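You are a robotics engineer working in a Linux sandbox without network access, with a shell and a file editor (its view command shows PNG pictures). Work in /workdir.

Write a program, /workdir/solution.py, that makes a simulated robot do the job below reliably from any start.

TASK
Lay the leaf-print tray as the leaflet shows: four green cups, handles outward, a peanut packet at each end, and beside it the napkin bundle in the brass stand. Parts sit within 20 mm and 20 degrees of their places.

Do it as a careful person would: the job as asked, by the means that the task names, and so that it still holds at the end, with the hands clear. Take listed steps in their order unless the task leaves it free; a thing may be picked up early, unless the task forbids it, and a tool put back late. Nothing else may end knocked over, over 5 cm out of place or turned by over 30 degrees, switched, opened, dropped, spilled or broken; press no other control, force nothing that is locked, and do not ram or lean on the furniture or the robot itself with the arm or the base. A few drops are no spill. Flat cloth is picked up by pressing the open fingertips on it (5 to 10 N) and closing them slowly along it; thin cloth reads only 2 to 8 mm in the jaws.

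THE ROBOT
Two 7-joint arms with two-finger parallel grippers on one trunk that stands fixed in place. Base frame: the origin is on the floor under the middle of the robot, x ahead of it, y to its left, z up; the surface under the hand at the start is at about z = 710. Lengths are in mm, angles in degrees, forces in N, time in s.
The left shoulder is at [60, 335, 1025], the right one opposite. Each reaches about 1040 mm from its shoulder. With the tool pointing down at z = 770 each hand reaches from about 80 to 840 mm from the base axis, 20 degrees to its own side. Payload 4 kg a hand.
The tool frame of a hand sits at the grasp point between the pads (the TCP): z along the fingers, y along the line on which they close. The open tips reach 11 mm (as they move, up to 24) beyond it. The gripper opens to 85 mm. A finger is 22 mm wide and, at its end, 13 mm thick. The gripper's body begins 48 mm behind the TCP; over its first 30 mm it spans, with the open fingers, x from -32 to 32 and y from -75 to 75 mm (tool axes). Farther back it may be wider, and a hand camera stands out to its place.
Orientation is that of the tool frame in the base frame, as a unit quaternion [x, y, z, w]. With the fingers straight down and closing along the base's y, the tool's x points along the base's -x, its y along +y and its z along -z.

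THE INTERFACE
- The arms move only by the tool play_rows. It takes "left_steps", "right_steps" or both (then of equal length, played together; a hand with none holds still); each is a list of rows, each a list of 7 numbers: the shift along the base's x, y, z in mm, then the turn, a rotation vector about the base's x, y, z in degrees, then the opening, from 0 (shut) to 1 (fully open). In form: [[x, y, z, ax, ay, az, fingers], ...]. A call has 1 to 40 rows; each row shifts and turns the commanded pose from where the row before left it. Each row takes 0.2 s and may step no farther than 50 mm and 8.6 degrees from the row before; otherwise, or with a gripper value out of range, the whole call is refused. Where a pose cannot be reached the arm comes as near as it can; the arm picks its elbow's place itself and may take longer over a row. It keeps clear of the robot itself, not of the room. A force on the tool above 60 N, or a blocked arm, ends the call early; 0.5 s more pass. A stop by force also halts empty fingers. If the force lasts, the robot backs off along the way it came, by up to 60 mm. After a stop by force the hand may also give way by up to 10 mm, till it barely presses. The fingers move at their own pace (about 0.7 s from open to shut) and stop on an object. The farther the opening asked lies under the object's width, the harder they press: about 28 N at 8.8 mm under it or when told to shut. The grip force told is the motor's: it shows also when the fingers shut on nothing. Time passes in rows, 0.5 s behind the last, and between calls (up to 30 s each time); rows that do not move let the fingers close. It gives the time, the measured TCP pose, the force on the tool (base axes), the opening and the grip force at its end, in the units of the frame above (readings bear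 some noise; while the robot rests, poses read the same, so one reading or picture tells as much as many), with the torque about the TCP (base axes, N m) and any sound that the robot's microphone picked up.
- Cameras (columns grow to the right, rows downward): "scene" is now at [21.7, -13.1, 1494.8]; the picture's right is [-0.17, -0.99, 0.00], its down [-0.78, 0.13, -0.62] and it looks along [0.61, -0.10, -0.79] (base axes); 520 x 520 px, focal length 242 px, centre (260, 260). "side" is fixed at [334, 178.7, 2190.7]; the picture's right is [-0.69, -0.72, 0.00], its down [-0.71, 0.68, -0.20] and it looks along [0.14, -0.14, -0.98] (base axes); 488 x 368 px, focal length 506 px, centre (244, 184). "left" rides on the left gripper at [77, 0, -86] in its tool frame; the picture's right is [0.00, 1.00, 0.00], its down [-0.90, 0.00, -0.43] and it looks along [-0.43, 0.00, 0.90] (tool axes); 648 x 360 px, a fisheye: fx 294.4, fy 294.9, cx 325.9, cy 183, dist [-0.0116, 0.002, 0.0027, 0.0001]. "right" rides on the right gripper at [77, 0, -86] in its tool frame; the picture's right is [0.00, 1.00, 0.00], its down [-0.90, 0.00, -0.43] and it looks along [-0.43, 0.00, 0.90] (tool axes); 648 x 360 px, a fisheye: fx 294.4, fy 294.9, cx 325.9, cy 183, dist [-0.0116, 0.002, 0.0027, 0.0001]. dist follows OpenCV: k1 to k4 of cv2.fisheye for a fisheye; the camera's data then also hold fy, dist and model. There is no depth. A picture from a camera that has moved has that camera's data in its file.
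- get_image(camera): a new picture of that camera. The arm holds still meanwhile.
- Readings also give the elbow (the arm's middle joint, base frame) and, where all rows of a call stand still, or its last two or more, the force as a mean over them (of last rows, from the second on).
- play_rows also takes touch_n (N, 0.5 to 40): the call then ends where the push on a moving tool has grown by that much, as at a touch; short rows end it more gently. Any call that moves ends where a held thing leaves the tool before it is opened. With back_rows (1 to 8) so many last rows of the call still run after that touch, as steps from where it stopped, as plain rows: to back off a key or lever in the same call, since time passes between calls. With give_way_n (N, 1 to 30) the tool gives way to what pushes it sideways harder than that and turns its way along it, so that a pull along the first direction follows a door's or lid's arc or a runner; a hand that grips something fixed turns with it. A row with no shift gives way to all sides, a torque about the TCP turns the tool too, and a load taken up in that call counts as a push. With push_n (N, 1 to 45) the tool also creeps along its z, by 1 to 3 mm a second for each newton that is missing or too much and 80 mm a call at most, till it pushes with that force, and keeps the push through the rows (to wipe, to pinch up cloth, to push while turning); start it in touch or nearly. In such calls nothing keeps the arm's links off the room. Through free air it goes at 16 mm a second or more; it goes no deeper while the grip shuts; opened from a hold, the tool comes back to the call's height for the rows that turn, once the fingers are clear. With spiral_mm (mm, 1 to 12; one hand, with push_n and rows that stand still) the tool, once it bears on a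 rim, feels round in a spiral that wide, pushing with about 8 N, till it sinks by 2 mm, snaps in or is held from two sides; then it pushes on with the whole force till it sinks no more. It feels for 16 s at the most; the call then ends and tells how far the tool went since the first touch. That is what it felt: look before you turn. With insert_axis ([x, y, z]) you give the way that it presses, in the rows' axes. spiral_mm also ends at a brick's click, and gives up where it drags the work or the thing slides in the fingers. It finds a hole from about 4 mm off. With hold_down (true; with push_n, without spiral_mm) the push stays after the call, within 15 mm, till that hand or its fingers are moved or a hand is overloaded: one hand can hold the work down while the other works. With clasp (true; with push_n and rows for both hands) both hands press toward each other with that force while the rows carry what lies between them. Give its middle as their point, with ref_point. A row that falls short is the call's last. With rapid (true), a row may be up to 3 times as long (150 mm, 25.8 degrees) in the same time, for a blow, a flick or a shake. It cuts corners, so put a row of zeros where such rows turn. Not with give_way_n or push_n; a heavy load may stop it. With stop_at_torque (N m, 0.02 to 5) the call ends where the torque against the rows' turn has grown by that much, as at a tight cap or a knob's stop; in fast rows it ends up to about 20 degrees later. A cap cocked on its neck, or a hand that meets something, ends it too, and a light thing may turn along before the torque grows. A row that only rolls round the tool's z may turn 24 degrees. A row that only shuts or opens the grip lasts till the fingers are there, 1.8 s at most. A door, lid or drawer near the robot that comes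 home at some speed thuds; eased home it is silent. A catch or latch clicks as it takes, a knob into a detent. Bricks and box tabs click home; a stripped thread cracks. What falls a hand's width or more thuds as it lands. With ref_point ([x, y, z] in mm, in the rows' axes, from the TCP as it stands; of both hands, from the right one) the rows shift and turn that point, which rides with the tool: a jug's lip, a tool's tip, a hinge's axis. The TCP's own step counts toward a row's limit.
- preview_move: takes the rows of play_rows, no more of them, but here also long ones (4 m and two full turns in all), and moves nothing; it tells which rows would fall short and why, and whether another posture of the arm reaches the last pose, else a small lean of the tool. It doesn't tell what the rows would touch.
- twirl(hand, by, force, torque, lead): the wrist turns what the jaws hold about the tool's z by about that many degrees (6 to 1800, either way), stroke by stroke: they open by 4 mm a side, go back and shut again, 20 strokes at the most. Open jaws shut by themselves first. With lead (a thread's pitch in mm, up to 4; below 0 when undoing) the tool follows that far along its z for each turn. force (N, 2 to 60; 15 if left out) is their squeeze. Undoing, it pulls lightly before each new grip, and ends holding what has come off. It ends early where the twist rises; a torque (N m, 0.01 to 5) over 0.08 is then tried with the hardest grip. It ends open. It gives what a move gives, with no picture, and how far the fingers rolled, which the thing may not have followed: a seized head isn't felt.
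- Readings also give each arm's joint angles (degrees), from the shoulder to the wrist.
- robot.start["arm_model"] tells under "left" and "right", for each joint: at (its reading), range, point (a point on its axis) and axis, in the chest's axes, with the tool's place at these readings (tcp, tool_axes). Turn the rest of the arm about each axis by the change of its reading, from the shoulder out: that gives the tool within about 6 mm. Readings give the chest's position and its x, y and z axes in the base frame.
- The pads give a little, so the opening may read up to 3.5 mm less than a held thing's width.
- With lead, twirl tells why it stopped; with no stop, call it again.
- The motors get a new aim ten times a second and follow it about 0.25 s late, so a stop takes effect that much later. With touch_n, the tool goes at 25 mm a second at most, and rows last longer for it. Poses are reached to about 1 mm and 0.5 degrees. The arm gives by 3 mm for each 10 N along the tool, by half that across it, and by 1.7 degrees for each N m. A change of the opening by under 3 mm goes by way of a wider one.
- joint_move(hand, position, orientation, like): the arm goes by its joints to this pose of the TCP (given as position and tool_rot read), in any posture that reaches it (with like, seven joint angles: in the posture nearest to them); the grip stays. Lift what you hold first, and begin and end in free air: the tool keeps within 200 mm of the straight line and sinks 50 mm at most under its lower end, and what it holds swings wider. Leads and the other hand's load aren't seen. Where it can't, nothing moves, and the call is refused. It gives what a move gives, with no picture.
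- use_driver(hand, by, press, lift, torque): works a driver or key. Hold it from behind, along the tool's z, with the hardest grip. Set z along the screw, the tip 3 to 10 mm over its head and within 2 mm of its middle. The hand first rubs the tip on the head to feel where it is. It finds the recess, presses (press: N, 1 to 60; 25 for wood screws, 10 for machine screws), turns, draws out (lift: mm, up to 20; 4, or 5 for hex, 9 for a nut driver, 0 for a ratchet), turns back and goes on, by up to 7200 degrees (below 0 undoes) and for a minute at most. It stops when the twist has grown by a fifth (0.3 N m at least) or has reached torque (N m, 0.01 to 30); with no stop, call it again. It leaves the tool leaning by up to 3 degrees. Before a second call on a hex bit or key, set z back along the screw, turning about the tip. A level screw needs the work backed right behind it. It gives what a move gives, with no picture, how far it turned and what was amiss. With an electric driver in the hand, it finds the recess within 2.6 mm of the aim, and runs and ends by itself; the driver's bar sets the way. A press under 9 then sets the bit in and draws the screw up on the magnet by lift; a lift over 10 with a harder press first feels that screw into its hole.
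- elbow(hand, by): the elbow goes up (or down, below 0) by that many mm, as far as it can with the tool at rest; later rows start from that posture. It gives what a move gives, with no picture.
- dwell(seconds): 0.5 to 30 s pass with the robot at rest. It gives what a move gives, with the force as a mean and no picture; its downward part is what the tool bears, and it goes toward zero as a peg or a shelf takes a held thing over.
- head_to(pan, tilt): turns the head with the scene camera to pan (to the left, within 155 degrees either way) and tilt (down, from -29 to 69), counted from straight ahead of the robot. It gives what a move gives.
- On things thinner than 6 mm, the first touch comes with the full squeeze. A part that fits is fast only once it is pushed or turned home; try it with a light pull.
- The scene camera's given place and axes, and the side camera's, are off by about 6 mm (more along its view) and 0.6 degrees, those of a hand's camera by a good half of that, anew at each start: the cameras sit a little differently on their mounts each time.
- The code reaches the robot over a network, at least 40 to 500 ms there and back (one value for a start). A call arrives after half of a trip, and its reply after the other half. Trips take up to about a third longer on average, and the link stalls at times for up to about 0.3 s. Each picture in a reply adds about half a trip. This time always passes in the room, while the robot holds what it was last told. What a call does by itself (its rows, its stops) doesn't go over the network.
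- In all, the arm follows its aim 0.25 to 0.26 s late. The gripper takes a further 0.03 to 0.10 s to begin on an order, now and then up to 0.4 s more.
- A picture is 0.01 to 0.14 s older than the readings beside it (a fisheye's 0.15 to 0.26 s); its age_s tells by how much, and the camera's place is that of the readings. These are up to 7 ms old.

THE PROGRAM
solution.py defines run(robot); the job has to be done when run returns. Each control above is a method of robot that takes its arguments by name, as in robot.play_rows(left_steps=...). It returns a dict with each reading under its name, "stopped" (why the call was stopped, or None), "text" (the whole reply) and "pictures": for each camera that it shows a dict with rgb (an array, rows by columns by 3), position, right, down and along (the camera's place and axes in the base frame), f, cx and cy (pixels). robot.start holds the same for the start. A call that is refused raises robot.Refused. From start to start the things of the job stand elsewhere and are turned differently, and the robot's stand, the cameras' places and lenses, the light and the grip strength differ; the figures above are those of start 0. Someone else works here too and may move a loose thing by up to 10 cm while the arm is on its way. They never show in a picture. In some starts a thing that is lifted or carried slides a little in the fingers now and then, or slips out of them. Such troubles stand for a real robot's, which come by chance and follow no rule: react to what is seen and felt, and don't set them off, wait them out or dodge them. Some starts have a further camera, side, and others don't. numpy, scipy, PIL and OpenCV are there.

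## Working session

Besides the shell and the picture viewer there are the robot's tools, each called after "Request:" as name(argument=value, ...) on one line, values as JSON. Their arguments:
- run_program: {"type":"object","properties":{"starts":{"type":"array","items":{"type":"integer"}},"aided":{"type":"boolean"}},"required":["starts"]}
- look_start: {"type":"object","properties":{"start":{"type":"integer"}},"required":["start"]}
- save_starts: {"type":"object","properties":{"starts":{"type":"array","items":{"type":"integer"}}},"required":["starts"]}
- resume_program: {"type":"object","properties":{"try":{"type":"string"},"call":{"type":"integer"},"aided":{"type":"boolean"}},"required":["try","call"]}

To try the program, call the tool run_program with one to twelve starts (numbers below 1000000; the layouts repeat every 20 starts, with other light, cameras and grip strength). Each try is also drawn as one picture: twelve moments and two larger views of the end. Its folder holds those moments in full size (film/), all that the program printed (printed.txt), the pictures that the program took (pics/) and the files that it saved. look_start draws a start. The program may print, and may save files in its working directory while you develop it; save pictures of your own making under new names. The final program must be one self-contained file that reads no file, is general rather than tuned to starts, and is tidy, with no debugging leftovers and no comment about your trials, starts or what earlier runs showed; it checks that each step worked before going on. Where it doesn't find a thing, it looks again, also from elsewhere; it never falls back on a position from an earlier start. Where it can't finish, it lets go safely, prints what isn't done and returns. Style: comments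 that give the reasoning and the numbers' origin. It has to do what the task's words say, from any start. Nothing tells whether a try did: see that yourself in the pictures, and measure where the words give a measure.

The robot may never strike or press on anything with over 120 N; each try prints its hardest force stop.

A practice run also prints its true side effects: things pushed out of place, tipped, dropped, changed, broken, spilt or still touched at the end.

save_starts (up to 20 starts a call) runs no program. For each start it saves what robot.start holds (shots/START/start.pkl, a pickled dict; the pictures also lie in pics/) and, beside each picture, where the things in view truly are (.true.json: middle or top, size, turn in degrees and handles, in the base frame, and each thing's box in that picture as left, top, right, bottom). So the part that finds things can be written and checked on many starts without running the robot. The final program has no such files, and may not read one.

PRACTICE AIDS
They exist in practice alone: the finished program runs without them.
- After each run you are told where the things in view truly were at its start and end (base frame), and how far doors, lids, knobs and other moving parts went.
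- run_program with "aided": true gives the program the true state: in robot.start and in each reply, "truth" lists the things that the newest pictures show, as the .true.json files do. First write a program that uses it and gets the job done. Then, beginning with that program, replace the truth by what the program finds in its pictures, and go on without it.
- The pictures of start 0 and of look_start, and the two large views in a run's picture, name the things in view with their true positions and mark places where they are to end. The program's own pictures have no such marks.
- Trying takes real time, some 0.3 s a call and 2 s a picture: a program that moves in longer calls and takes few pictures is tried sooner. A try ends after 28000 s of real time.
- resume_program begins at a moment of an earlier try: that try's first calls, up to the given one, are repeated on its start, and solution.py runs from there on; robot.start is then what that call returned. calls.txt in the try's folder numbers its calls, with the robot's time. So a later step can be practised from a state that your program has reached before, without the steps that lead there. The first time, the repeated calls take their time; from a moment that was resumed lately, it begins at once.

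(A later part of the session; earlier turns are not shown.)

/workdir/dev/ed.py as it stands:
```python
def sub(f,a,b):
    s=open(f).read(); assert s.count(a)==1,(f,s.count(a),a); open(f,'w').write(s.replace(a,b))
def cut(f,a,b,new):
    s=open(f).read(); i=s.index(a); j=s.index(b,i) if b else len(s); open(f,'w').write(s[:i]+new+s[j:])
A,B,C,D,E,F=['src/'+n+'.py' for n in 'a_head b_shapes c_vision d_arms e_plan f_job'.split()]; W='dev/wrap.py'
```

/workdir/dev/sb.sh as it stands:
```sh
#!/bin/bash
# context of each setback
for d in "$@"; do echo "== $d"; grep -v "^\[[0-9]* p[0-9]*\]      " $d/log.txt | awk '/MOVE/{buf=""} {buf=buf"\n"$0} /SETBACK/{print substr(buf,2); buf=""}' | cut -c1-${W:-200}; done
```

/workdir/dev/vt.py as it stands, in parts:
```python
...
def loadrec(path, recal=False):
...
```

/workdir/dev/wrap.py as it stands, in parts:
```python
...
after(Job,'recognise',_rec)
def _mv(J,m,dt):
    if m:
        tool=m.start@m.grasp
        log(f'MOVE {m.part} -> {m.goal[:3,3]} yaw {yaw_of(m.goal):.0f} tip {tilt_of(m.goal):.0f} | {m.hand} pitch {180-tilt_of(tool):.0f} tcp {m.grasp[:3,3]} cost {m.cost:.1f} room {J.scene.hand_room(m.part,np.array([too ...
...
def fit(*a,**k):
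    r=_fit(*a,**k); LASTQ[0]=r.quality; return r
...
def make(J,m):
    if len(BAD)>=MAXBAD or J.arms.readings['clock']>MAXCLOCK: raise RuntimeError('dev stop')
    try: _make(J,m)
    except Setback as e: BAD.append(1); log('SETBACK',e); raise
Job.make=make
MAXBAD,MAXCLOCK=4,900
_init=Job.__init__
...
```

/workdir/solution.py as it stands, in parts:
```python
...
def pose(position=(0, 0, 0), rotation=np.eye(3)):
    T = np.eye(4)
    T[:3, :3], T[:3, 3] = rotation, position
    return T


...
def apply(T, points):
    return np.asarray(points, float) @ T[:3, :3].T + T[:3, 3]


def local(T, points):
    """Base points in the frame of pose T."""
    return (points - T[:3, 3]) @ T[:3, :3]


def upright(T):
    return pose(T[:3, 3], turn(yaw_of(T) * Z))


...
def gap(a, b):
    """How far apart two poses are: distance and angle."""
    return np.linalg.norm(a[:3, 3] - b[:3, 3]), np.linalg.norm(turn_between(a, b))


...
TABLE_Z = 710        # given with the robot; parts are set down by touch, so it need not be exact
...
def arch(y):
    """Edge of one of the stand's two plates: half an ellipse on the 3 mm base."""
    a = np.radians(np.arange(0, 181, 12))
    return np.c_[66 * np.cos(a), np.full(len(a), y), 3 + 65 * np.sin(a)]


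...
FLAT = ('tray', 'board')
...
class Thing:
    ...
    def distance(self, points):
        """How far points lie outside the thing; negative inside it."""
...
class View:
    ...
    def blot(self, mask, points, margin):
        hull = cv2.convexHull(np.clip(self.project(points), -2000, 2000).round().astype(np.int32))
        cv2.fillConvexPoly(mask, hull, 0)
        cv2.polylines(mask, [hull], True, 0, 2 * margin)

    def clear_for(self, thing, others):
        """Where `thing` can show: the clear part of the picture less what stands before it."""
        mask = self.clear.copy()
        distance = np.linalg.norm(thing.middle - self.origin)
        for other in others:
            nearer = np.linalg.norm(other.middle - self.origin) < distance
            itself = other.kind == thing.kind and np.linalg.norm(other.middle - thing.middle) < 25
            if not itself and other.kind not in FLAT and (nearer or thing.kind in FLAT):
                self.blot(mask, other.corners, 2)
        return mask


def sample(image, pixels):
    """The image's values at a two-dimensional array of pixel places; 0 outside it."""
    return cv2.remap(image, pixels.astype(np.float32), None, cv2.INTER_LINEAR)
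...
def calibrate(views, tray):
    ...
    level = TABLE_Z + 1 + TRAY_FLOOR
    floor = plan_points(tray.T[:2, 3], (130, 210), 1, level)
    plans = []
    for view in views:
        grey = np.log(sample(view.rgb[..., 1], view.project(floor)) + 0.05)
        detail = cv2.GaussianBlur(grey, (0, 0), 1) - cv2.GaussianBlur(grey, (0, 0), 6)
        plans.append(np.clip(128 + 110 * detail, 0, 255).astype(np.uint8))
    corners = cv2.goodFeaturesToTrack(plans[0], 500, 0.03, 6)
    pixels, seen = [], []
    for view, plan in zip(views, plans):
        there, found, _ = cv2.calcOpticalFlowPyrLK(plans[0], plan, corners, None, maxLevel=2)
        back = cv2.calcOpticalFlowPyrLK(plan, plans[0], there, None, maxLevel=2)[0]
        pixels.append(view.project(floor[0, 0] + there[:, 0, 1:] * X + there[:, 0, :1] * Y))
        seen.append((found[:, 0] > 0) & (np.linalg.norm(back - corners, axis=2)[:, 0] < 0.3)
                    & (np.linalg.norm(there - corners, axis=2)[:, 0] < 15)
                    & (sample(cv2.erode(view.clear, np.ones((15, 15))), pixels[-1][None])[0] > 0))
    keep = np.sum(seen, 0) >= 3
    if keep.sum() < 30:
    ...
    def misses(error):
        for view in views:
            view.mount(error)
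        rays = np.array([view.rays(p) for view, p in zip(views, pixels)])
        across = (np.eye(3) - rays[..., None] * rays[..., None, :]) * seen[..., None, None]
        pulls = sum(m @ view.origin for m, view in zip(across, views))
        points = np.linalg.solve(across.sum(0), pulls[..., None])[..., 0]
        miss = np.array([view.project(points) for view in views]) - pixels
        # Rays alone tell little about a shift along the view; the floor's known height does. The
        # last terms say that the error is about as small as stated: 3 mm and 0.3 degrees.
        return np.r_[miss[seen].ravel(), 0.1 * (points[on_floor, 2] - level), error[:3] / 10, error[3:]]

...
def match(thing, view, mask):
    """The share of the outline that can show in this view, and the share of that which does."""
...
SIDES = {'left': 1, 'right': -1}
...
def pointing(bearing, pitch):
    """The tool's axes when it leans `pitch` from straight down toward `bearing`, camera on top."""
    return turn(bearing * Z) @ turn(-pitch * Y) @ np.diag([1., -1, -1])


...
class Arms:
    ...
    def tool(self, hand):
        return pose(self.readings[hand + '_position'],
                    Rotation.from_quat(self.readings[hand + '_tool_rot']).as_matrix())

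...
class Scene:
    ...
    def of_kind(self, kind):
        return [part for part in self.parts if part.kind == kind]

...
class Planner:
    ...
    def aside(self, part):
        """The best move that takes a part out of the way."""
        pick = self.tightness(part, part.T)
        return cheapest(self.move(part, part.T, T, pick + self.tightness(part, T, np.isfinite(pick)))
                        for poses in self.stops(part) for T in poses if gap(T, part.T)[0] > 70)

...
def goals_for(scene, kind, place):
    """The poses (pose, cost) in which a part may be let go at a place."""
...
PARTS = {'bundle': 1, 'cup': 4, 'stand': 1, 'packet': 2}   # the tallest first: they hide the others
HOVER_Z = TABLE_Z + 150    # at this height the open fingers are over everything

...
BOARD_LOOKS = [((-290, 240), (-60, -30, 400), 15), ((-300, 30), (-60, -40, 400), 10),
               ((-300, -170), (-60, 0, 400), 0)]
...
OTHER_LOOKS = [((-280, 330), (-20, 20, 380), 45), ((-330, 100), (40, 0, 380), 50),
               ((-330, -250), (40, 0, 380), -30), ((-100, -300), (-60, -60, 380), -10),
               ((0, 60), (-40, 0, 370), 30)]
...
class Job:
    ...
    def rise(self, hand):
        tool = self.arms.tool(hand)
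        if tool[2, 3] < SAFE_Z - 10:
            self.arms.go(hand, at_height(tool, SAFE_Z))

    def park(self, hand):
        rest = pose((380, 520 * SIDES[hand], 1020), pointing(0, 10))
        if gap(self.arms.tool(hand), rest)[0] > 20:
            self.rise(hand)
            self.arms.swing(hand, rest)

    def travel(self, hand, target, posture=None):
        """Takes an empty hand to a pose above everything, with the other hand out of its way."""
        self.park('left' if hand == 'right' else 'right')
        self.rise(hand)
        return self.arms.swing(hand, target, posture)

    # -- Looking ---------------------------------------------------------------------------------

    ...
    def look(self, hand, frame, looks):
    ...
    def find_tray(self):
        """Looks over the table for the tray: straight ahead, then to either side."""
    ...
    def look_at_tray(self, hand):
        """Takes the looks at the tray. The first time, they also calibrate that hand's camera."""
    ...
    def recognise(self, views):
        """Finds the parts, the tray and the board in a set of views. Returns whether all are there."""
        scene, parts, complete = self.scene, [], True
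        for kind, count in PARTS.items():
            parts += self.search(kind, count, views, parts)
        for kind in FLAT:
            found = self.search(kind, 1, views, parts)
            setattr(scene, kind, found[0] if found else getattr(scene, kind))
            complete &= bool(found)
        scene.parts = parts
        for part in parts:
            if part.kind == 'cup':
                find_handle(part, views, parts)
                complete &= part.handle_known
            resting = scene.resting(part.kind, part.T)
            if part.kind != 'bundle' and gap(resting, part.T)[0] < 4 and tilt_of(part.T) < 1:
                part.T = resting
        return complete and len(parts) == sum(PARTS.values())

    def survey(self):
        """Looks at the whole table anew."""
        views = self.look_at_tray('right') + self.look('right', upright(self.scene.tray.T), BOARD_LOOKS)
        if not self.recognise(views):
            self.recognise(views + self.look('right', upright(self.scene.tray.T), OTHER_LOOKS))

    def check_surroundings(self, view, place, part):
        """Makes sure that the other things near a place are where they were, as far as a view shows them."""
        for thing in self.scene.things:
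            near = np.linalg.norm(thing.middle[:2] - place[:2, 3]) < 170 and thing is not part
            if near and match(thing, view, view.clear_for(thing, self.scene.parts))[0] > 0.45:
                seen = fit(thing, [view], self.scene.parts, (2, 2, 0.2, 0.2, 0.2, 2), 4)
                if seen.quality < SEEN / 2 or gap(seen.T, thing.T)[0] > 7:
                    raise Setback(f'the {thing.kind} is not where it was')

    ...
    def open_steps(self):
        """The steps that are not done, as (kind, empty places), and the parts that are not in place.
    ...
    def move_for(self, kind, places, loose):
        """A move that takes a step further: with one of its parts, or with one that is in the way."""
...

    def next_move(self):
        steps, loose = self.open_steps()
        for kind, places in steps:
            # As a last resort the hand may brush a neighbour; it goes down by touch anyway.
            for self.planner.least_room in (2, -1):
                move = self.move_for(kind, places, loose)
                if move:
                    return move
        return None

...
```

```bash
cd /workdir && cat > tmp/e.py <<'E'
exec(open('dev/ed.py').read())
sub(C,"""                self.blot(mask, other.corners, 2)
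        return mask
""","""                self.blot(mask, other.corners, 2)
            elif (thing.kind, other.kind) == ('bundle', 'stand') and other.distance(thing.middle) < 0:
                # In the stand, the bundle is behind the plate on the camera's side.
                self.blot(mask, apply(other.T, arch(math.copysign(12, local(other.T, self.origin)[1]))), 2)
        return mask
""")
sub(C,"""    pixels, seen = [], []
    for view, plan in zip(views, plans):""","""    if corners is None:
        return None
    pixels, seen = [], []
    for view, plan in zip(views, plans):""")
sub(C,"points = np.linalg.solve(across.sum(0), pulls[..., None])[..., 0]","points = (np.linalg.pinv(across.sum(0)) @ pulls[..., None])[..., 0]")
sub(F,"""    def park(self, hand):
        rest = pose((380, 520 * SIDES[hand], 1020), pointing(0, 10))
        if gap(self.arms.tool(hand), rest)[0] > 20:
            self.rise(hand)
            self.arms.swing(hand, rest)
""","""    def park(self, hand):
        \"\"\"Takes a hand high up on its own side. Returns whether it is there.\"\"\"
        rest = pose((380, 520 * SIDES[hand], 1020), pointing(0, 10))
        self.rise(hand)
        return gap(self.arms.tool(hand), rest)[0] < 20 or self.swing(hand, rest)

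    def swing(self, hand, target, posture=None):
        \"\"\"A joint move; where the arm finds no way, it goes by way of an easy pose high before it.\"\"\"
        if self.arms.swing(hand, target, posture):
            return True
        return (self.arms.swing(hand, pose((560, 250 * SIDES[hand], 1020), pointing(0, 15)))
                and self.arms.swing(hand, target, posture))
""")
sub(F,"""        self.park('left' if hand == 'right' else 'right')
        self.rise(hand)
        return self.arms.swing(hand, target, posture)
""","""        self.park('left' if hand == 'right' else 'right')
        self.rise(hand)
        return self.swing(hand, target, posture)
""")
sub(F,"""        scene.parts = parts
        for part in parts:
""","""        scene.parts = parts
        for part in parts if scene.board else ():
""")
cut(F,"    def survey(self):","    def check_surroundings",'''    def survey(self, thorough):
        """Looks at the whole table anew, and from more sides if told to or if something is missing."""
        views = self.look_at_tray('right') + self.look('right', upright(self.scene.tray.T), BOARD_LOOKS)
        if thorough or not self.recognise(views):
            self.recognise(views + self.look('right', upright(self.scene.tray.T), OTHER_LOOKS))

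''')
cut(F,"    def next_move(self):",None,'''    def next_move(self, steps, loose):
        for kind, places in steps:
            # As a last resort the hand may brush a neighbour; it goes down by touch anyway.
            for self.planner.least_room in (2, -1):
                move = self.move_for(kind, places, loose)
                if move:
                    return move
        return None

    def do_step(self, skipping):
        """Places the parts of the first kind that is not done; if `skipping`, of the first that can be."""
        steps, loose = self.open_steps()
        kind = steps[0][0]
        while steps and steps[0][0] == kind and len(self.moves_made) < MOST_MOVES:
            move = self.next_move(steps if skipping else steps[:1], loose)
            if not move:
                return
            self.moves_made.append(move.part.kind)
            self.make(move)
            steps, loose = self.open_steps()

    def lay_tray(self):
        """Goes through the steps. A look over the whole table checks each, and follows any setback."""
        self.scene.tray = self.find_tray()
        idle = 0   # rounds in a row in which no move was found
        while self.scene.tray and idle < 3:
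            self.survey(thorough=idle > 0)
            if self.scene.board and not self.open_steps()[0] or len(self.moves_made) >= MOST_MOVES:
                return
            moves_before = len(self.moves_made)
            try:
                if self.scene.board:
                    self.do_step(skipping=idle > 0)
            except Setback as setback:
                print('Looking again:', setback)
            idle = idle + 1 if len(self.moves_made) == moves_before else 0

    def undone(self):
        """What is left to do, in words."""
        if not self.scene.tray or not self.scene.board:
            return [f'everything, as the {"board" if self.scene.tray else "tray"} was not found']
        return [f'{len(places)} {kind}(s) not in place' for kind, places in self.open_steps()[0]]


def run(robot):
    job = Job(robot)
    job.lay_tray()
    for hand in SIDES:
        job.park(hand)
    undone = job.undone()
    print('Not done: ' + '; '.join(undone) if undone else 'The tray is laid.')
''')
sub(F,"HOVER_Z = TABLE_Z + 150 ","MOST_MOVES = 36            # the job takes 8 to 12; past this, trying again does not help\nHOVER_Z = TABLE_Z + 150 ")
sub(W,"def _mv(J,m,dt):","def _mv(J,m,dt,*a):")
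sub(W,"MAXBAD,MAXCLOCK=4,900","MAXBAD,MAXCLOCK=7,1800")
E
python3 tmp/e.py && cat src/*.py dev/wrap.py > solution.py && python3 -c "import ast;ast.parse(open('solution.py').read())"
cat > tmp/v.py <<'E'
exec(open('dev/vt.py').read())
for run,i in (('016_start13',39),('016_start14',27)):
    R,S,V=loadrec('runs/'+run)
    th=[Thing(k,T) for k,T in S[i]['things']]; parts=[t for t in th if t.kind not in FLAT]
    for t in th:
        m=match(t,V[i],V[i].clear_for(t,parts)); s=fit(t,[V[i]],parts,(2,2,.2,.2,.2,2),4)
        print(t.kind,np.round(m,2).tolist(),round(s.quality,2),np.round(gap(s.T,t.T),1))
E
python3 tmp/v.py
```

```text
tray [0.59, 0.4] 0.47 [1.9 1.2]
board [0.0, 0.0] 0.0 [0. 0.]
bundle [0.06, 0.67] 0.12 [0.4 0.1]
cup [0.0, 0.0] 0.0 [0. 0.]
cup [0.81, 0.47] 0.49 [1.1 0. ]
cup [0.59, 0.3] 0.47 [2.4 0. ]
cup [0.55, 0.32] 0.35 [3.4 0.1]
stand [0.56, 0.43] 0.54 [2.  0.9]
packet [0.0, 0.0] 0.0 [0. 0.]
packet [0.88, 0.33] 0.48 [2.4 0.5]
tray [0.57, 0.27] 0.48 [5.7 0.4]
board [0.0, 0.0] 0.0 [0. 0.]
bundle [0.06, 0.77] 0.14 [0.4 0.1]
cup [0.0, 0.0] 0.0 [0. 0.]
cup [0.73, 0.34] 0.51 [2.9 0.1]
cup [0.9, 0.2] 0.51 [5.7 0. ]
cup [0.23, 0.44] 0.47 [2.2 0. ]
stand [0.53, 0.38] 0.48 [2.7 0.6]
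packet [0.63, 0.47] 0.55 [1.6 0.5]
packet [0.61, 0.28] 0.37 [2.4 1.5]
```

Request:
run_program(starts=[102,103,104,106,107,108,110,111,112,115,116,118], aided=true)

```text
start 102: the program ran to its end; ended at 536 s after 244 calls; force stops 0; side effects: none; picture: runs/017_start102/film.png
truly, at the start (base frame, mm): green cup middle [586.0, -120.0, 750.0], turned -104.0 degrees; green cup middle [633.0, -244.0, 745.0], turned -51.0 degrees; green cup middle [444.0, -80.0, 750.0], turned 48.0 degrees; green cup middle [452.0, -232.0, 750.0], turned 74.0 degrees; peanut packet middle [580.0, 261.0, 724.0], turned -19.0 degrees; peanut packet middle [534.0, 126.0, 728.0], turned -95.0 degrees; brass napkin stand middle [530.0, 56.0, 752.0], turned -3.0 degrees; napkin bundle middle [527.0, -2.0, 770.0], turned -3.0 degrees; snack board middle [527.0, -17.0, 727.0], turned -93.0 degrees; leaflet middle [880.0, 325.0, 830.0], turned -89.0 degrees; placemat middle [808.0, -75.0, 710.0]; leaf-print serving tray middle [812.0, -72.0, 719.0], turned -88.0 degrees; teaspoon middle [750.0, -425.0, 717.0], turned 5.0 degrees
truly, at the end (base frame, mm): green cup middle [763.0, -34.0, 746.0], turned 179.0 degrees; green cup middle [864.0, -32.0, 746.0], turned 3.0 degrees; green cup middle [869.0, -110.0, 746.0], turned 1.0 degrees; green cup middle [763.0, -111.0, 746.0], turned 179.0 degrees; peanut packet middle [812.0, 42.0, 724.0], turned -88.0 degrees; peanut packet middle [820.0, -187.0, 724.0], turned -89.0 degrees; brass napkin stand middle [821.0, -336.0, 744.0], turned 1.0 degrees; napkin bundle middle [820.0, -335.0, 766.0], turned 1.0 degrees
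The tray is laid.
clock 535.4 pics 56

start 103: the program ran to its end; ended at 505 s after 230 calls; force stops 0; side effects: none; picture: runs/017_start103/film.png
truly, at the start (base frame, mm): green cup middle [626.0, -181.0, 750.0], turned 33.0 degrees; green cup middle [573.0, -406.0, 744.0], turned -119.0 degrees; green cup middle [458.0, -222.0, 750.0], turned 178.0 degrees; green cup middle [453.0, -355.0, 750.0], turned -138.0 degrees; peanut packet middle [525.0, 107.0, 728.0], turned -87.0 degrees; peanut packet middle [525.0, 23.0, 728.0], turned -92.0 degrees; brass napkin stand middle [525.0, -47.0, 752.0], turned 0.0 degrees; napkin bundle middle [525.0, -105.0, 770.0], turned 0.0 degrees; snack board middle [525.0, -120.0, 727.0], turned -90.0 degrees
truly, at the end (base frame, mm): green cup middle [866.0, -209.0, 746.0], turned 0.0 degrees; green cup middle [863.0, -133.0, 746.0], turned 4.0 degrees; green cup middle [764.0, -134.0, 746.0], turned 179.0 degrees; green cup middle [764.0, -212.0, 746.0], turned 179.0 degrees; peanut packet middle [818.0, -286.0, 724.0], turned -88.0 degrees; peanut packet middle [814.0, -57.0, 724.0], turned -88.0 degrees; brass napkin stand middle [822.0, -439.0, 744.0], turned 1.0 degrees; napkin bundle middle [825.0, -439.0, 766.0], turned 2.0 degrees
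The tray is laid.
clock 504.5 pics 52

start 104: the program ran to its end; ended at 578 s after 230 calls; force stops 0; side effects: none; picture: runs/017_start104/film.png
truly, at the start (base frame, mm): green cup middle [580.0, -253.0, 747.0], turned 87.0 degrees; green cup middle [564.0, -381.0, 750.0], turned 17.0 degrees; green cup middle [400.0, -247.0, 750.0], turned 81.0 degrees; green cup middle [360.0, -386.0, 746.0], turned -98.0 degrees; peanut packet middle [454.0, 72.0, 727.0], turned 35.0 degrees; peanut packet middle [465.0, -53.0, 728.0], turned -90.0 degrees; brass napkin stand middle [467.0, -123.0, 752.0], turned 2.0 degrees; napkin bundle middle [468.0, -181.0, 770.0], turned 2.0 degrees; snack board middle [469.0, -196.0, 727.0], turned -88.0 degrees; teaspoon middle [700.0, -575.0, 717.0], turned 5.0 degrees; leaf-print serving tray middle [762.0, -222.0, 719.0], turned -89.0 degrees; placemat middle [757.0, -225.0, 710.0]; teaspoon middle [705.0, -625.0, 717.0], turned -4.0 degrees
truly, at the end (base frame, mm): green cup middle [815.0, -180.0, 746.0], turned 2.0 degrees; green cup middle [817.0, -256.0, 746.0], turned 2.0 degrees; green cup middle [712.0, -180.0, 746.0], turned 180.0 degrees; green cup middle [712.0, -263.0, 746.0], turned -173.0 degrees; peanut packet middle [766.0, -335.0, 724.0], turned -89.0 degrees; peanut packet middle [764.0, -104.0, 724.0], turned -89.0 degrees; brass napkin stand middle [773.0, -484.0, 744.0], turned 1.0 degrees; napkin bundle middle [773.0, -484.0, 766.0], turned 1.0 degrees; paper napkin middle [677.0, 561.0, 742.0]; paper napkin middle [682.0, 552.0, 743.0]; paper napkin middle [681.0, 564.0, 743.0]; zip bag middle [690.0, 563.0, 739.0]; napkin holder middle [672.0, 604.0, 727.0], turned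 39.0 degrees; snack packet middle [712.0, 477.0, 743.0], turned 89.0 degrees; snack packet middle [712.0, 476.0, 724.0], turned 90.0 degrees
The tray is laid.
clock 577.3 pics 52

start 106: the program ran to its end; ended at 612 s after 280 calls; force stops 0; side effects: none; picture: runs/017_start106/film.png
truly, at the start (base frame, mm): green cup middle [671.0, -177.0, 750.0], turned 118.0 degrees; green cup middle [634.0, -367.0, 744.0], turned -108.0 degrees; green cup middle [565.0, -125.0, 750.0], turned 177.0 degrees; green cup middle [520.0, -279.0, 750.0], turned -151.0 degrees; peanut packet middle [608.0, 179.0, 728.0], turned 31.0 degrees; peanut packet middle [617.0, 68.0, 728.0], turned -95.0 degrees; brass napkin stand middle [613.0, -2.0, 752.0], turned -3.0 degrees; napkin bundle middle [611.0, -60.0, 770.0], turned -3.0 degrees; snack board middle [610.0, -75.0, 727.0], turned -93.0 degrees
truly, at the end (base frame, mm): green cup middle [860.0, -82.0, 746.0], turned -180.0 degrees; green cup middle [961.0, -84.0, 746.0], turned 1.0 degrees; green cup middle [863.0, -159.0, 746.0], turned -178.0 degrees; green cup middle [965.0, -159.0, 746.0], turned 3.0 degrees; peanut packet middle [916.0, -7.0, 724.0], turned -88.0 degrees; peanut packet middle [914.0, -235.0, 724.0], turned -84.0 degrees; brass napkin stand middle [918.0, -384.0, 744.0], turned 1.0 degrees; napkin bundle middle [921.0, -385.0, 766.0], turned 1.0 degrees
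The tray is laid.
clock 611.7 pics 62

start 107: the program ran to its end; ended at 567 s after 244 calls; force stops 0; side effects: none; picture: runs/017_start107/film.png
truly, at the start (base frame, mm): green cup middle [541.0, -277.0, 750.0], turned -139.0 degrees; green cup middle [553.0, -389.0, 750.0], turned -99.0 degrees; green cup middle [362.0, -221.0, 747.0], turned 67.0 degrees; green cup middle [391.0, -374.0, 750.0], turned -85.0 degrees; peanut packet middle [499.0, 147.0, 727.0], turned 46.0 degrees; peanut packet middle [466.0, 37.0, 728.0], turned 86.0 degrees; brass napkin stand middle [443.0, -48.0, 752.0], turned 12.0 degrees; napkin bundle middle [470.0, -108.0, 770.0], turned 1.0 degrees; snack board middle [470.0, -123.0, 727.0], turned -89.0 degrees; leaflet middle [813.0, 228.0, 830.0], turned -92.0 degrees; leaf-print serving tray middle [762.0, -172.0, 719.0], turned -89.0 degrees; placemat middle [757.0, -175.0, 710.0]
truly, at the end (base frame, mm): green cup middle [813.0, -210.0, 746.0], turned 2.0 degrees; green cup middle [813.0, -131.0, 746.0], turned 2.0 degrees; green cup middle [711.0, -132.0, 746.0], turned 179.0 degrees; green cup middle [713.0, -210.0, 746.0], turned -177.0 degrees; peanut packet middle [762.0, -58.0, 724.0], turned -88.0 degrees; peanut packet middle [767.0, -287.0, 724.0], turned -89.0 degrees; brass napkin stand middle [771.0, -437.0, 744.0], turned 1.0 degrees; napkin bundle middle [771.0, -435.0, 766.0], turned 1.0 degrees; paper napkin middle [677.0, 611.0, 742.0]; paper napkin middle [682.0, 602.0, 743.0]; paper napkin middle [681.0, 614.0, 743.0]; zip bag middle [690.0, 613.0, 739.0]; snack packet middle [712.0, 527.0, 743.0], turned 89.0 degrees; napkin holder middle [672.0, 654.0, 727.0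], turned 39.0 degrees; snack packet middle [712.0, 526.0, 724.0], turned 90.0 degrees
The tray is laid.
clock 566.9 pics 56

start 108: the program ran to its end; ended at 818 s after 382 calls; force stops 0; side effects: none; picture: runs/017_start108/film.png
truly, at the start (base frame, mm): green cup middle [639.0, -137.0, 750.0], turned 130.0 degrees; green cup middle [672.0, -257.0, 748.0], turned 171.0 degrees; green cup middle [464.0, -132.0, 748.0], turned -52.0 degrees; green cup middle [490.0, -321.0, 747.0], turned 153.0 degrees; peanut packet middle [577.0, 200.0, 728.0], turned -103.0 degrees; peanut packet middle [571.0, 102.0, 728.0], turned -93.0 degrees; brass napkin stand middle [570.0, 32.0, 752.0], turned -1.0 degrees; napkin bundle middle [570.0, -26.0, 770.0], turned -1.0 degrees; snack board middle [569.0, -41.0, 727.0], turned -91.0 degrees
truly, at the end (base frame, mm): green cup middle [918.0, -158.0, 746.0], turned -1.0 degrees; green cup middle [813.0, -81.0, 746.0], turned -179.0 degrees; green cup middle [913.0, -79.0, 746.0], turned 2.0 degrees; green cup middle [813.0, -162.0, 746.0], turned -171.0 degrees; peanut packet middle [863.0, -6.0, 724.0], turned -89.0 degrees; peanut packet middle [871.0, -236.0, 724.0], turned -89.0 degrees; brass napkin stand middle [873.0, -385.0, 744.0], turned 2.0 degrees; napkin bundle middle [876.0, -385.0, 766.0], turned 1.0 degrees
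Looking again: no hold of the cup
Looking again: no hold of the cup
Looking again: no hold of the cup
Looking again: no hold of the cup
The tray is laid.
clock 818.0 pics 87

start 110: the program ran to its end; ended at 511 s after 230 calls; force stops 0; side effects: none; picture: runs/017_start110/film.png
truly, at the start (base frame, mm): green cup middle [543.0, -138.0, 750.0], turned -82.0 degrees; green cup middle [550.0, -257.0, 750.0], turned 59.0 degrees; green cup middle [459.0, -149.0, 750.0], turned -95.0 degrees; green cup middle [437.0, -328.0, 747.0], turned 87.0 degrees; peanut packet middle [523.0, 211.0, 728.0], turned -106.0 degrees; peanut packet middle [491.0, 94.0, 728.0], turned -92.0 degrees; brass napkin stand middle [491.0, 24.0, 752.0], turned 0.0 degrees; napkin bundle middle [491.0, -34.0, 770.0], turned 0.0 degrees; snack board middle [491.0, -49.0, 727.0], turned -90.0 degrees; leaf-print serving tray middle [762.0, -122.0, 720.0], turned -88.0 degrees; placemat middle [758.0, -124.0, 710.0]; leaflet middle [849.0, 275.0, 830.0], turned -90.0 degrees
truly, at the end (base frame, mm): green cup middle [817.0, -157.0, 746.0], turned 3.0 degrees; green cup middle [814.0, -79.0, 746.0], turned -1.0 degrees; green cup middle [712.0, -160.0, 746.0], turned 179.0 degrees; green cup middle [712.0, -81.0, 746.0], turned 180.0 degrees; peanut packet middle [765.0, -7.0, 724.0], turned -86.0 degrees; peanut packet middle [768.0, -235.0, 724.0], turned -90.0 degrees; brass napkin stand middle [768.0, -384.0, 744.0], turned 1.0 degrees; napkin bundle middle [768.0, -385.0, 766.0], turned 1.0 degrees; paper napkin middle [682.0, 652.0, 743.0]; paper napkin middle [677.0, 661.0, 742.0]; paper napkin middle [681.0, 664.0, 743.0]; snack packet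 middle [711.0, 577.0, 743.0], turned 89.0 degrees; zip bag middle [690.0, 663.0, 739.0]; snack packet middle [711.0, 576.0, 724.0], turned 90.0 degrees
The tray is laid.
clock 510.8 pics 52

start 111: the program ran to its end; ended at 529 s after 244 calls; force stops 0; side effects: none; picture: runs/017_start111/film.png
truly, at the start (base frame, mm): green cup middle [563.0, -202.0, 750.0], turned -68.0 degrees; green cup middle [536.0, -395.0, 748.0], turned 15.0 degrees; green cup middle [374.0, -206.0, 749.0], turned 38.0 degrees; green cup middle [356.0, -362.0, 744.0], turned 170.0 degrees; peanut packet middle [486.0, 137.0, 728.0], turned -109.0 degrees; peanut packet middle [475.0, 23.0, 728.0], turned -92.0 degrees; brass napkin stand middle [475.0, -47.0, 752.0], turned 0.0 degrees; napkin bundle middle [475.0, -105.0, 770.0], turned 0.0 degrees; snack board middle [475.0, -120.0, 727.0], turned -90.0 degrees; teaspoon middle [700.0, -525.0, 717.0], turned 5.0 degrees; placemat middle [757.0, -175.0, 710.0]; leaf-print serving tray middle [762.0, -172.0, 719.0], turned -89.0 degrees; teaspoon middle [705.0, -575.0, 717.0], turned -4.0 degrees
truly, at the end (base frame, mm): green cup middle [817.0, -210.0, 746.0], turned -3.0 degrees; green cup middle [813.0, -130.0, 746.0], turned 5.0 degrees; green cup middle [715.0, -133.0, 746.0], turned -179.0 degrees; green cup middle [713.0, -210.0, 746.0], turned -179.0 degrees; peanut packet middle [768.0, -286.0, 724.0], turned -89.0 degrees; peanut packet middle [761.0, -57.0, 724.0], turned -88.0 degrees; brass napkin stand middle [770.0, -435.0, 744.0], turned 1.0 degrees; napkin bundle middle [772.0, -435.0, 766.0], turned 1.0 degrees; paper napkin middle [677.0, 611.0, 742.0]; paper napkin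 middle [682.0, 602.0, 743.0]; paper napkin middle [681.0, 614.0, 743.0]; zip bag middle [690.0, 613.0, 739.0]; snack packet middle [712.0, 527.0, 743.0], turned 89.0 degrees; napkin holder middle [672.0, 654.0, 727.0], turned 39.0 degrees; snack packet middle [712.0, 526.0, 724.0], turned 90.0 degrees
The tray is laid.
clock 529.2 pics 56

start 112: the program ran to its end; ended at 545 s after 256 calls; force stops 0; side effects: none; picture: runs/017_start112/film.png
truly, at the start (base frame, mm): green cup middle [564.0, -184.0, 750.0], turned -113.0 degrees; green cup middle [590.0, -341.0, 745.0], turned 36.0 degrees; green cup middle [391.0, -205.0, 750.0], turned 94.0 degrees; green cup middle [416.0, -406.0, 745.0], turned -157.0 degrees; peanut packet middle [475.0, 107.0, 728.0], turned -87.0 degrees; peanut packet middle [475.0, 23.0, 728.0], turned -92.0 degrees; brass napkin stand middle [475.0, -47.0, 752.0], turned 0.0 degrees; napkin bundle middle [475.0, -105.0, 770.0], turned 0.0 degrees; snack board middle [475.0, -120.0, 727.0], turned -90.0 degrees
truly, at the end (base frame, mm): green cup middle [712.0, -133.0, 746.0], turned 180.0 degrees; green cup middle [815.0, -129.0, 746.0], turned -1.0 degrees; green cup middle [711.0, -211.0, 746.0], turned 177.0 degrees; green cup middle [816.0, -210.0, 746.0], turned 1.0 degrees; peanut packet middle [766.0, -286.0, 724.0], turned -89.0 degrees; peanut packet middle [762.0, -57.0, 724.0], turned -89.0 degrees; brass napkin stand middle [769.0, -436.0, 744.0], turned 1.0 degrees; napkin bundle middle [773.0, -436.0, 766.0], turned 2.0 degrees; paper napkin middle [677.0, 611.0, 742.0]; paper napkin middle [682.0, 602.0, 743.0]; paper napkin middle [681.0, 614.0, 743.0]; zip bag middle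 [690.0, 613.0, 739.0]; snack packet middle [712.0, 527.0, 743.0], turned 89.0 degrees; napkin holder middle [672.0, 654.0, 727.0], turned 39.0 degrees; snack packet middle [712.0, 526.0, 724.0], turned 90.0 degrees
Looking again: no hold of the cup
The tray is laid.
clock 544.9 pics 58

start 115: the program ran to its end; ended at 531 s after 256 calls; force stops 0; side effects: none; picture: runs/017_start115/film.png
truly, at the start (base frame, mm): green cup middle [675.0, -96.0, 750.0], turned 32.0 degrees; green cup middle [694.0, -266.0, 744.0], turned -5.0 degrees; green cup middle [495.0, -85.0, 750.0], turned -123.0 degrees; green cup middle [552.0, -228.0, 750.0], turned -161.0 degrees; peanut packet middle [599.0, 235.0, 728.0], turned -40.0 degrees; peanut packet middle [575.0, 123.0, 728.0], turned -91.0 degrees; brass napkin stand middle [576.0, 53.0, 752.0], turned 1.0 degrees; napkin bundle middle [576.0, -5.0, 770.0], turned 1.0 degrees; snack board middle [576.0, -20.0, 727.0], turned -89.0 degrees
truly, at the end (base frame, mm): green cup middle [917.0, -108.0, 746.0], turned -1.0 degrees; green cup middle [914.0, -30.0, 746.0], turned 0.0 degrees; green cup middle [814.0, -32.0, 746.0], turned 175.0 degrees; green cup middle [813.0, -111.0, 746.0], turned 180.0 degrees; peanut packet middle [868.0, -184.0, 724.0], turned -89.0 degrees; peanut packet middle [859.0, 45.0, 724.0], turned -92.0 degrees; brass napkin stand middle [870.0, -333.0, 744.0], turned 1.0 degrees; napkin bundle middle [871.0, -332.0, 766.0], turned 1.0 degrees
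Looking again: no hold of the cup
The tray is laid.
clock 530.8 pics 58

start 116: the program ran to its end; ended at 650 s after 280 calls; force stops 0; side effects: none; picture: runs/017_start116/film.png
truly, at the start (base frame, mm): green cup middle [736.0, -200.0, 749.0], turned -137.0 degrees; green cup middle [704.0, -299.0, 750.0], turned 161.0 degrees; green cup middle [518.0, -164.0, 745.0], turned 114.0 degrees; green cup middle [515.0, -341.0, 745.0], turned 104.0 degrees; peanut packet middle [614.0, 172.0, 728.0], turned 91.0 degrees; peanut packet middle [634.0, 63.0, 728.0], turned -92.0 degrees; brass napkin stand middle [634.0, -7.0, 752.0], turned 0.0 degrees; napkin bundle middle [633.0, -65.0, 770.0], turned 0.0 degrees; snack board middle [633.0, -80.0, 727.0], turned -90.0 degrees; teaspoon middle [850.0, -475.0, 717.0], turned 5.0 degrees
truly, at the end (base frame, mm): green cup middle [863.0, -85.0, 746.0], turned -180.0 degrees; green cup middle [864.0, -160.0, 746.0], turned -180.0 degrees; green cup middle [965.0, -81.0, 746.0], turned 4.0 degrees; green cup middle [967.0, -160.0, 746.0], turned 1.0 degrees; peanut packet middle [908.0, -11.0, 724.0], turned -93.0 degrees; peanut packet middle [918.0, -236.0, 724.0], turned -87.0 degrees; brass napkin stand middle [924.0, -386.0, 744.0], turned 2.0 degrees; napkin bundle middle [924.0, -386.0, 766.0], turned 2.0 degrees
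The tray is laid.
clock 650.4 pics 62

start 118: the program ran to its end; ended at 553 s after 244 calls; force stops 0; side effects: none; picture: runs/017_start118/film.png
truly, at the start (base frame, mm): green cup middle [558.0, -123.0, 750.0], turned 95.0 degrees; green cup middle [597.0, -259.0, 745.0], turned -66.0 degrees; green cup middle [386.0, -88.0, 750.0], turned -128.0 degrees; green cup middle [450.0, -288.0, 750.0], turned -101.0 degrees; peanut packet middle [475.0, 207.0, 728.0], turned -87.0 degrees; peanut packet middle [475.0, 123.0, 728.0], turned -92.0 degrees; brass napkin stand middle [475.0, 53.0, 752.0], turned 0.0 degrees; napkin bundle middle [475.0, -5.0, 770.0], turned 0.0 degrees; snack board middle [475.0, -20.0, 727.0], turned -90.0 degrees; leaflet middle [839.0, 327.0, 830.0], turned -91.0 degrees; leaf-print serving tray middle [762.0, -72.0, 720.0], turned -89.0 degrees; placemat middle [757.0, -75.0, 710.0]; teaspoon middle [700.0, -425.0, 717.0], turned 5.0 degrees
truly, at the end (base frame, mm): green cup middle [814.0, -107.0, 746.0], turned 2.0 degrees; green cup middle [816.0, -30.0, 746.0], turned 5.0 degrees; green cup middle [709.0, -31.0, 746.0], turned 180.0 degrees; green cup middle [710.0, -110.0, 746.0], turned 179.0 degrees; peanut packet middle [767.0, -184.0, 724.0], turned -89.0 degrees; peanut packet middle [761.0, 45.0, 724.0], turned -88.0 degrees; brass napkin stand middle [770.0, -334.0, 744.0], turned 2.0 degrees; napkin bundle middle [773.0, -334.0, 766.0], turned 2.0 degrees; snack packet middle [712.0, 627.0, 743.0], turned 89.0 degrees; paper napkin middle [682.0, 702.0, 743.0]
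The tray is laid.
clock 553.3 pics 56
```

```bash
cd /workdir && cp solution.py tmp/sol_017_dev.py && W=200 bash dev/sb.sh runs/017_start{108,112,115}; grep -h "text\|REFUSED\|preview" runs/017*/log.txt | cut -c1-200 | head -20
```

```text
== runs/017_start108
[184 p18] MOVE cup at (612, -146, 718), turned 0, leaning 0 -> [ 903.4 -159.2  714. ] yaw 1 tip 0 | right pitch 58 tcp [-2.1 -2.1 60.8] cost 1.3 room [27.5  8.6] 2s
[196 p19]    close cup at (612, -146, 718), turned -3, leaning 0 q0.81 err [-0.1  0.1 -0.5] yaw -1 truetilt 0
[203 p19]    grip 58.2 [-0.1  0.1  1.1] [0.0, 0.01, 0.0]
[206 p19]    stop play_rows row 8 (right hand): the held thing left the tool [ 750.5 -156.   809. ] [ 0.1 -0.3 -0.5]
[209 p19] SETBACK no hold of the cup
[236 p24] MOVE cup at (652, -147, 718), turned -6, leaning 0 -> [ 903.5 -158.9  714. ] yaw 1 tip 0 | right pitch 58 tcp [-2.1 -2.1 60.8] cost 1.4 room [14.2  8.3] 1s
[248 p25]    close cup at (652, -147, 718), turned -6, leaning 0 q0.88 err [-1.4 -0.1 -0.5] yaw 1 truetilt 0
[255 p25]    grip 58.8 [ 0. -1.  0.] [0.02, -0.03, -0.02]
[257 p25]    stop play_rows row 9 (right hand): the held thing left the tool [ 799.5 -154.5  810.3] [ 0.5 -0.1 -0.6]
[261 p25] SETBACK no hold of the cup
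[403 p39] MOVE cup at (816, -154, 714), turned -166, leaning 0 -> [ 819.3 -161.2  714. ] yaw -179 tip 0 | right pitch 33 tcp [ 1.3  1.3 61.9] cost 0.7 room [10.3 10.4] 0s
[422 p40]    close cup at (816, -154, 714), turned -163, leaning 0 q0.65 err [-2.  -0.8 -0.5] yaw 2 truetilt 0
[429 p40]    grip 58.4 [ 0.9 -0.2  1.9] [0.03, 0.02, 0.01]
[429 p40]    stop play_rows row 11 (right hand): the held thing left the tool [ 814.9 -156.4  852.6] [ 0.2  0.4 -0.2]
[434 p40] SETBACK no hold of the cup
[459 p45] MOVE cup at (815, -144, 715), turned -179, leaning 0 -> [ 822.6 -161.7  714. ] yaw -178 tip 0 | right pitch 33 tcp [ 0.9  1.6 61.9] cost 2.6 room [8.2 5.2] 0s
[470 p46]    close cup at (815, -144, 715), turned -179, leaning 0 q0.62 err [-2.5 -1.1  0.2] yaw -1 truetilt 0
[477 p46]    grip 58.2 [ 0.  -0.1  0.2] [0.07, 0.04, -0.02]
[477 p46]    stop play_rows row 8 (right hand): the held thing left the tool [ 814.8 -145.4  845.7] [0.7 0.3 0.7]
[481 p46] SETBACK no hold of the cup
== runs/017_start112
[97 p10] MOVE cup at (426, -395, 715), turned -154, leaning 13 -> [ 805.9 -209.1  714. ] yaw 1 tip 0 | right pitch 13 tcp [-1.  -1.  62.2] cost 0.7 room [99.  11.5] 1s
[108 p11]    close cup at (426, -395, 715), turned -157, leaning 13 q0.89 err [ 1.1 -0.1 -0.6] yaw -0 truetilt 15
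[114 p11]    grip 58.3 [-0.6 -0.1  2.3] [0.01, -0.05, 0.04]
[117 p11]    stop play_rows row 9 (right hand): the held thing left the tool [ 523.8 -358.3  812.3] [ 0.3  0.1 -0.3]
[121 p11] SETBACK no hold of the cup
== runs/017_start115
[95 p10] MOVE cup at (667, -101, 718), turned 31, leaning 0 -> [ 905.1 -108.1  714. ] yaw 1 tip 0 | right pitch 58 tcp [-2.1 -2.1 60.8] cost 1.3 room [14.5  9.1] 1s
[107 p11]    close cup at (667, -101, 718), turned 31, leaning 0 q0.89 err [ 1.   0.3 -0.5] yaw -1 truetilt 0
[114 p11]    grip 58.4 [ 0.7 -0.7  0.7] [-0.03, -0.03, 0.04]
[116 p11]    stop play_rows row 9 (right hand): the held thing left the tool [ 807.6 -107.1  810.2] [ 0.8 -0.2  0.2]
[120 p11] SETBACK no hold of the cup
```

```bash
cd /workdir && cat > dev/x3.py <<'E'

MAXBAD=99
def lay(J):
    J.scene.tray=J.find_tray(); J.survey(False)
    for kind,n in (('stand',7),('bundle',8)):
        for i in range(n):
            p=J.scene.of_kind(kind)
            if not p: print('lost',kind); break
            p=p[0]
            if p.T[0,3]<J.scene.tray.T[0,3]-60: m=J.planner.plan([p],goals_for(J.scene,kind,(0,-264,0)))
            elif kind=='stand' and i==n-1: break
            else: m=J.planner.aside(p)
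            _mv(J,m,0)
            if not m: print('no move',kind); break
            try: J.make(m)
            except Setback as e: print(e); J.survey(False)
Job.lay_tray=lay
E
cat src/*.py dev/wrap.py dev/x3.py > solution.py
```

```text
(no output)
```

Request:
run_program(starts=[108,9], aided=true)

```text
start 108: the program ran to its end; ended at 631 s after 298 calls; force stops 0; side effects: none; picture: runs/018_start108/film.png
truly, at the start (base frame, mm): green cup middle [639.0, -137.0, 750.0], turned 130.0 degrees; green cup middle [672.0, -257.0, 748.0], turned 171.0 degrees; green cup middle [464.0, -132.0, 748.0], turned -52.0 degrees; green cup middle [490.0, -321.0, 747.0], turned 153.0 degrees; peanut packet middle [577.0, 200.0, 728.0], turned -103.0 degrees; peanut packet middle [571.0, 102.0, 728.0], turned -93.0 degrees; brass napkin stand middle [570.0, 32.0, 752.0], turned -1.0 degrees; napkin bundle middle [570.0, -26.0, 770.0], turned -1.0 degrees; snack board middle [569.0, -41.0, 727.0], turned -91.0 degrees
truly, at the end (base frame, mm): green cup middle [639.0, -136.0, 750.0], turned 130.0 degrees; green cup middle [672.0, -257.0, 748.0], turned 171.0 degrees; green cup middle [464.0, -132.0, 748.0], turned -52.0 degrees; green cup middle [490.0, -321.0, 747.0], turned 153.0 degrees; peanut packet middle [577.0, 200.0, 728.0], turned -103.0 degrees; peanut packet middle [571.0, 102.0, 728.0], turned -93.0 degrees; brass napkin stand middle [867.0, -385.0, 744.0], turned -178.0 degrees; napkin bundle middle [571.0, -25.0, 770.0], turned -1.0 degrees
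no hold of the stand
Not done: 2 cup(s) not in place; 2 cup(s) not in place; 1 bundle(s) not in place; 2 packet(s) not in place
clock 630.9 pics 58

start 9: the program ran to its end; ended at 568 s after 303 calls; force stops 0; side effects: none; picture: runs/018_start9/film.png
truly, at the start (base frame, mm): green cup middle [481.0, -142.0, 750.0], turned 125.0 degrees; green cup middle [450.0, -296.0, 746.0], turned -12.0 degrees; green cup middle [337.0, -92.0, 750.0], turned 31.0 degrees; green cup middle [352.0, -255.0, 750.0], turned 102.0 degrees; peanut packet middle [507.0, 246.0, 728.0], turned -58.0 degrees; peanut packet middle [411.0, 132.0, 728.0], turned -93.0 degrees; brass napkin stand middle [410.0, 62.0, 752.0], turned -1.0 degrees; napkin bundle middle [408.0, 4.0, 770.0], turned -1.0 degrees; snack board middle [408.0, -11.0, 727.0], turned -91.0 degrees; placemat middle [708.0, -74.0, 710.0]; leaf-print serving tray middle [712.0, -72.0, 720.0], turned -88.0 degrees; teaspoon middle [650.0, -425.0, 717.0], turned 5.0 degrees; leaflet middle [780.0, 322.0, 830.0], turned -90.0 degrees; teaspoon middle [655.0, -475.0, 717.0], turned -4.0 degrees
truly, at the end (base frame, mm): green cup middle [481.0, -142.0, 750.0], turned 125.0 degrees; green cup middle [450.0, -296.0, 746.0], turned -12.0 degrees; green cup middle [337.0, -92.0, 750.0], turned 31.0 degrees; green cup middle [352.0, -255.0, 750.0], turned 102.0 degrees; peanut packet middle [507.0, 246.0, 728.0], turned -58.0 degrees; peanut packet middle [411.0, 132.0, 728.0], turned -93.0 degrees; brass napkin stand middle [513.0, -240.0, 751.0], turned -12.0 degrees; napkin bundle middle [503.0, -238.0, 774.0], turned -13.0 degrees; snack packet middle [661.0, 627.0, 743.0], turned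 89.0 degrees; paper napkin middle [632.0, 702.0, 743.0]; paper napkin middle [627.0, 711.0, 742.0]; paper napkin middle [631.0, 714.0, 743.0]; snack packet middle [661.0, 626.0, 724.0], turned 90.0 degrees; teaspoon middle [655.0, -475.0, 717.0], turned -4.0 degrees; zip bag middle [640.0, 713.0, 739.0]; teaspoon middle [650.0, -425.0, 717.0], turned 5.0 degrees
no hold of the stand
Not done: 2 cup(s) not in place; 2 cup(s) not in place; 1 stand(s) not in place; 2 packet(s) not in place
clock 568.3 pics 56
```

```bash
cd /workdir && for s in 108 9; do grep "MOVE\|left the\|SETBACK\|   stand at" runs/018_start$s/log.txt | cut -c1-150 | awk '/MOVE/{print substr($0,1,95); next}{print}' | head -14; grep -c MOVE runs/018_start$s/log.txt; done
```

```text
[55 p7]      stand at (568, 31, 718), turned -180, leaning 0 q0.51 err [-1.5 -0.5  0. ] yaw 1 truetilt 0
[84 p12]      stand at (568, 31, 718), turned -180, leaning 0 q0.47 err [-1.5 -0.5  0. ] yaw 1 truetilt 0
[84 p12] MOVE stand at (568, 31, 718), turned -180, leaning 0 -> [ 866.6 -384.7  710. ] yaw -17
[133 p15] MOVE stand at (867, -385, 710), turned -179, leaning 0 -> [ 551.3 -220.6  718.2] yaw 
[169 p18] MOVE stand at (551, -221, 718), turned 140, leaning 0 -> [ 866.6 -384.7  710. ] yaw -
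[205 p21] MOVE stand at (867, -385, 710), turned -179, leaning 0 -> [ 551.3 -220.6  718.2] yaw 
[241 p24] MOVE stand at (551, -221, 718), turned 140, leaning 0 -> [ 866.6 -384.7  710. ] yaw -
[254 p25]    stop play_rows row 9 (right hand): the held thing left the tool [ 555.7 -211.5  861.3] [ 0.2 -0.1 -0.8]
[259 p25] SETBACK no hold of the stand
[284 p30]      stand at (551, -221, 718), turned 140, leaning 0 q0.38 err [-1.7  0.4  0. ] yaw 0 truetilt 0
[284 p30] MOVE stand at (551, -221, 718), turned 140, leaning 0 -> [ 867.2 -384.6  710. ] yaw 1
[329 p33] MOVE bundle at (568, -25, 718), turned -1, leaning 0 -> [ 867.2 -384.6  713. ] yaw 1 
[369 p36] MOVE bundle at (867, -385, 713), turned 1, leaning 0 -> [568.2 -25.6 718.4] yaw -1 ti
[406 p39] MOVE bundle at (568, -26, 718), turned -1, leaning 0 -> [ 867.2 -384.6  713. ] yaw 1 
14
[55 p7]      stand at (409, 62, 718), turned -1, leaning 0 q0.54 err [-1.2  0.3  0. ] yaw 0 truetilt 0
[55 p7] MOVE stand at (409, 62, 718), turned -1, leaning 0 -> [ 716.8 -333.3  710. ] yaw 1 tip 
[102 p10] MOVE stand at (717, -333, 710), turned 1, leaning 0 -> [ 404.1 -190.   718.2] yaw -20
[133 p13] MOVE stand at (404, -190, 718), turned -20, leaning 0 -> [ 716.8 -333.3  710. ] yaw 1
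[164 p16] MOVE stand at (717, -333, 710), turned 1, leaning 0 -> [ 404.1 -190.   718.2] yaw -20
[195 p19] MOVE stand at (404, -190, 718), turned -20, leaning 0 -> [ 716.8 -333.3  710. ] yaw 1
[227 p22] MOVE stand at (717, -333, 710), turned 1, leaning 0 -> [ 404.1 -190.   718.2] yaw -20
[258 p25] MOVE stand at (404, -190, 718), turned -20, leaning 0 -> [ 716.8 -333.3  710. ] yaw 1
[272 p26]    stop play_rows row 8 (right hand): the held thing left the tool [ 515.7 -253.3  822.6] [-0.1 -1.6 -0.3]
[276 p26] SETBACK no hold of the stand
[303 p31]      stand at (502, -239, 718), turned -12, leaning 0 q0.49 err [-2.4  0.9  0. ] yaw -0 truetilt 6
[303 p31] MOVE bundle at (408, 5, 718), turned -1, leaning 0 -> [ 501.6 -239.2  721. ] yaw -12 
[342 p34] MOVE bundle at (516, -239, 721), turned -12, leaning 0 -> [ 501.6 -239.2  721. ] yaw 
[374 p37] MOVE bundle at (505, -237, 721), turned -12, leaning 0 -> [ 501.6 -239.2  721. ] yaw 
15
```

```bash
cd /workdir && sed -i "s/(('stand',7),('bundle',8))/(('stand',1),('bundle',16))/" dev/x3.py && cat src/*.py dev/wrap.py dev/x3.py > solution.py
```

```text
(no output)
```

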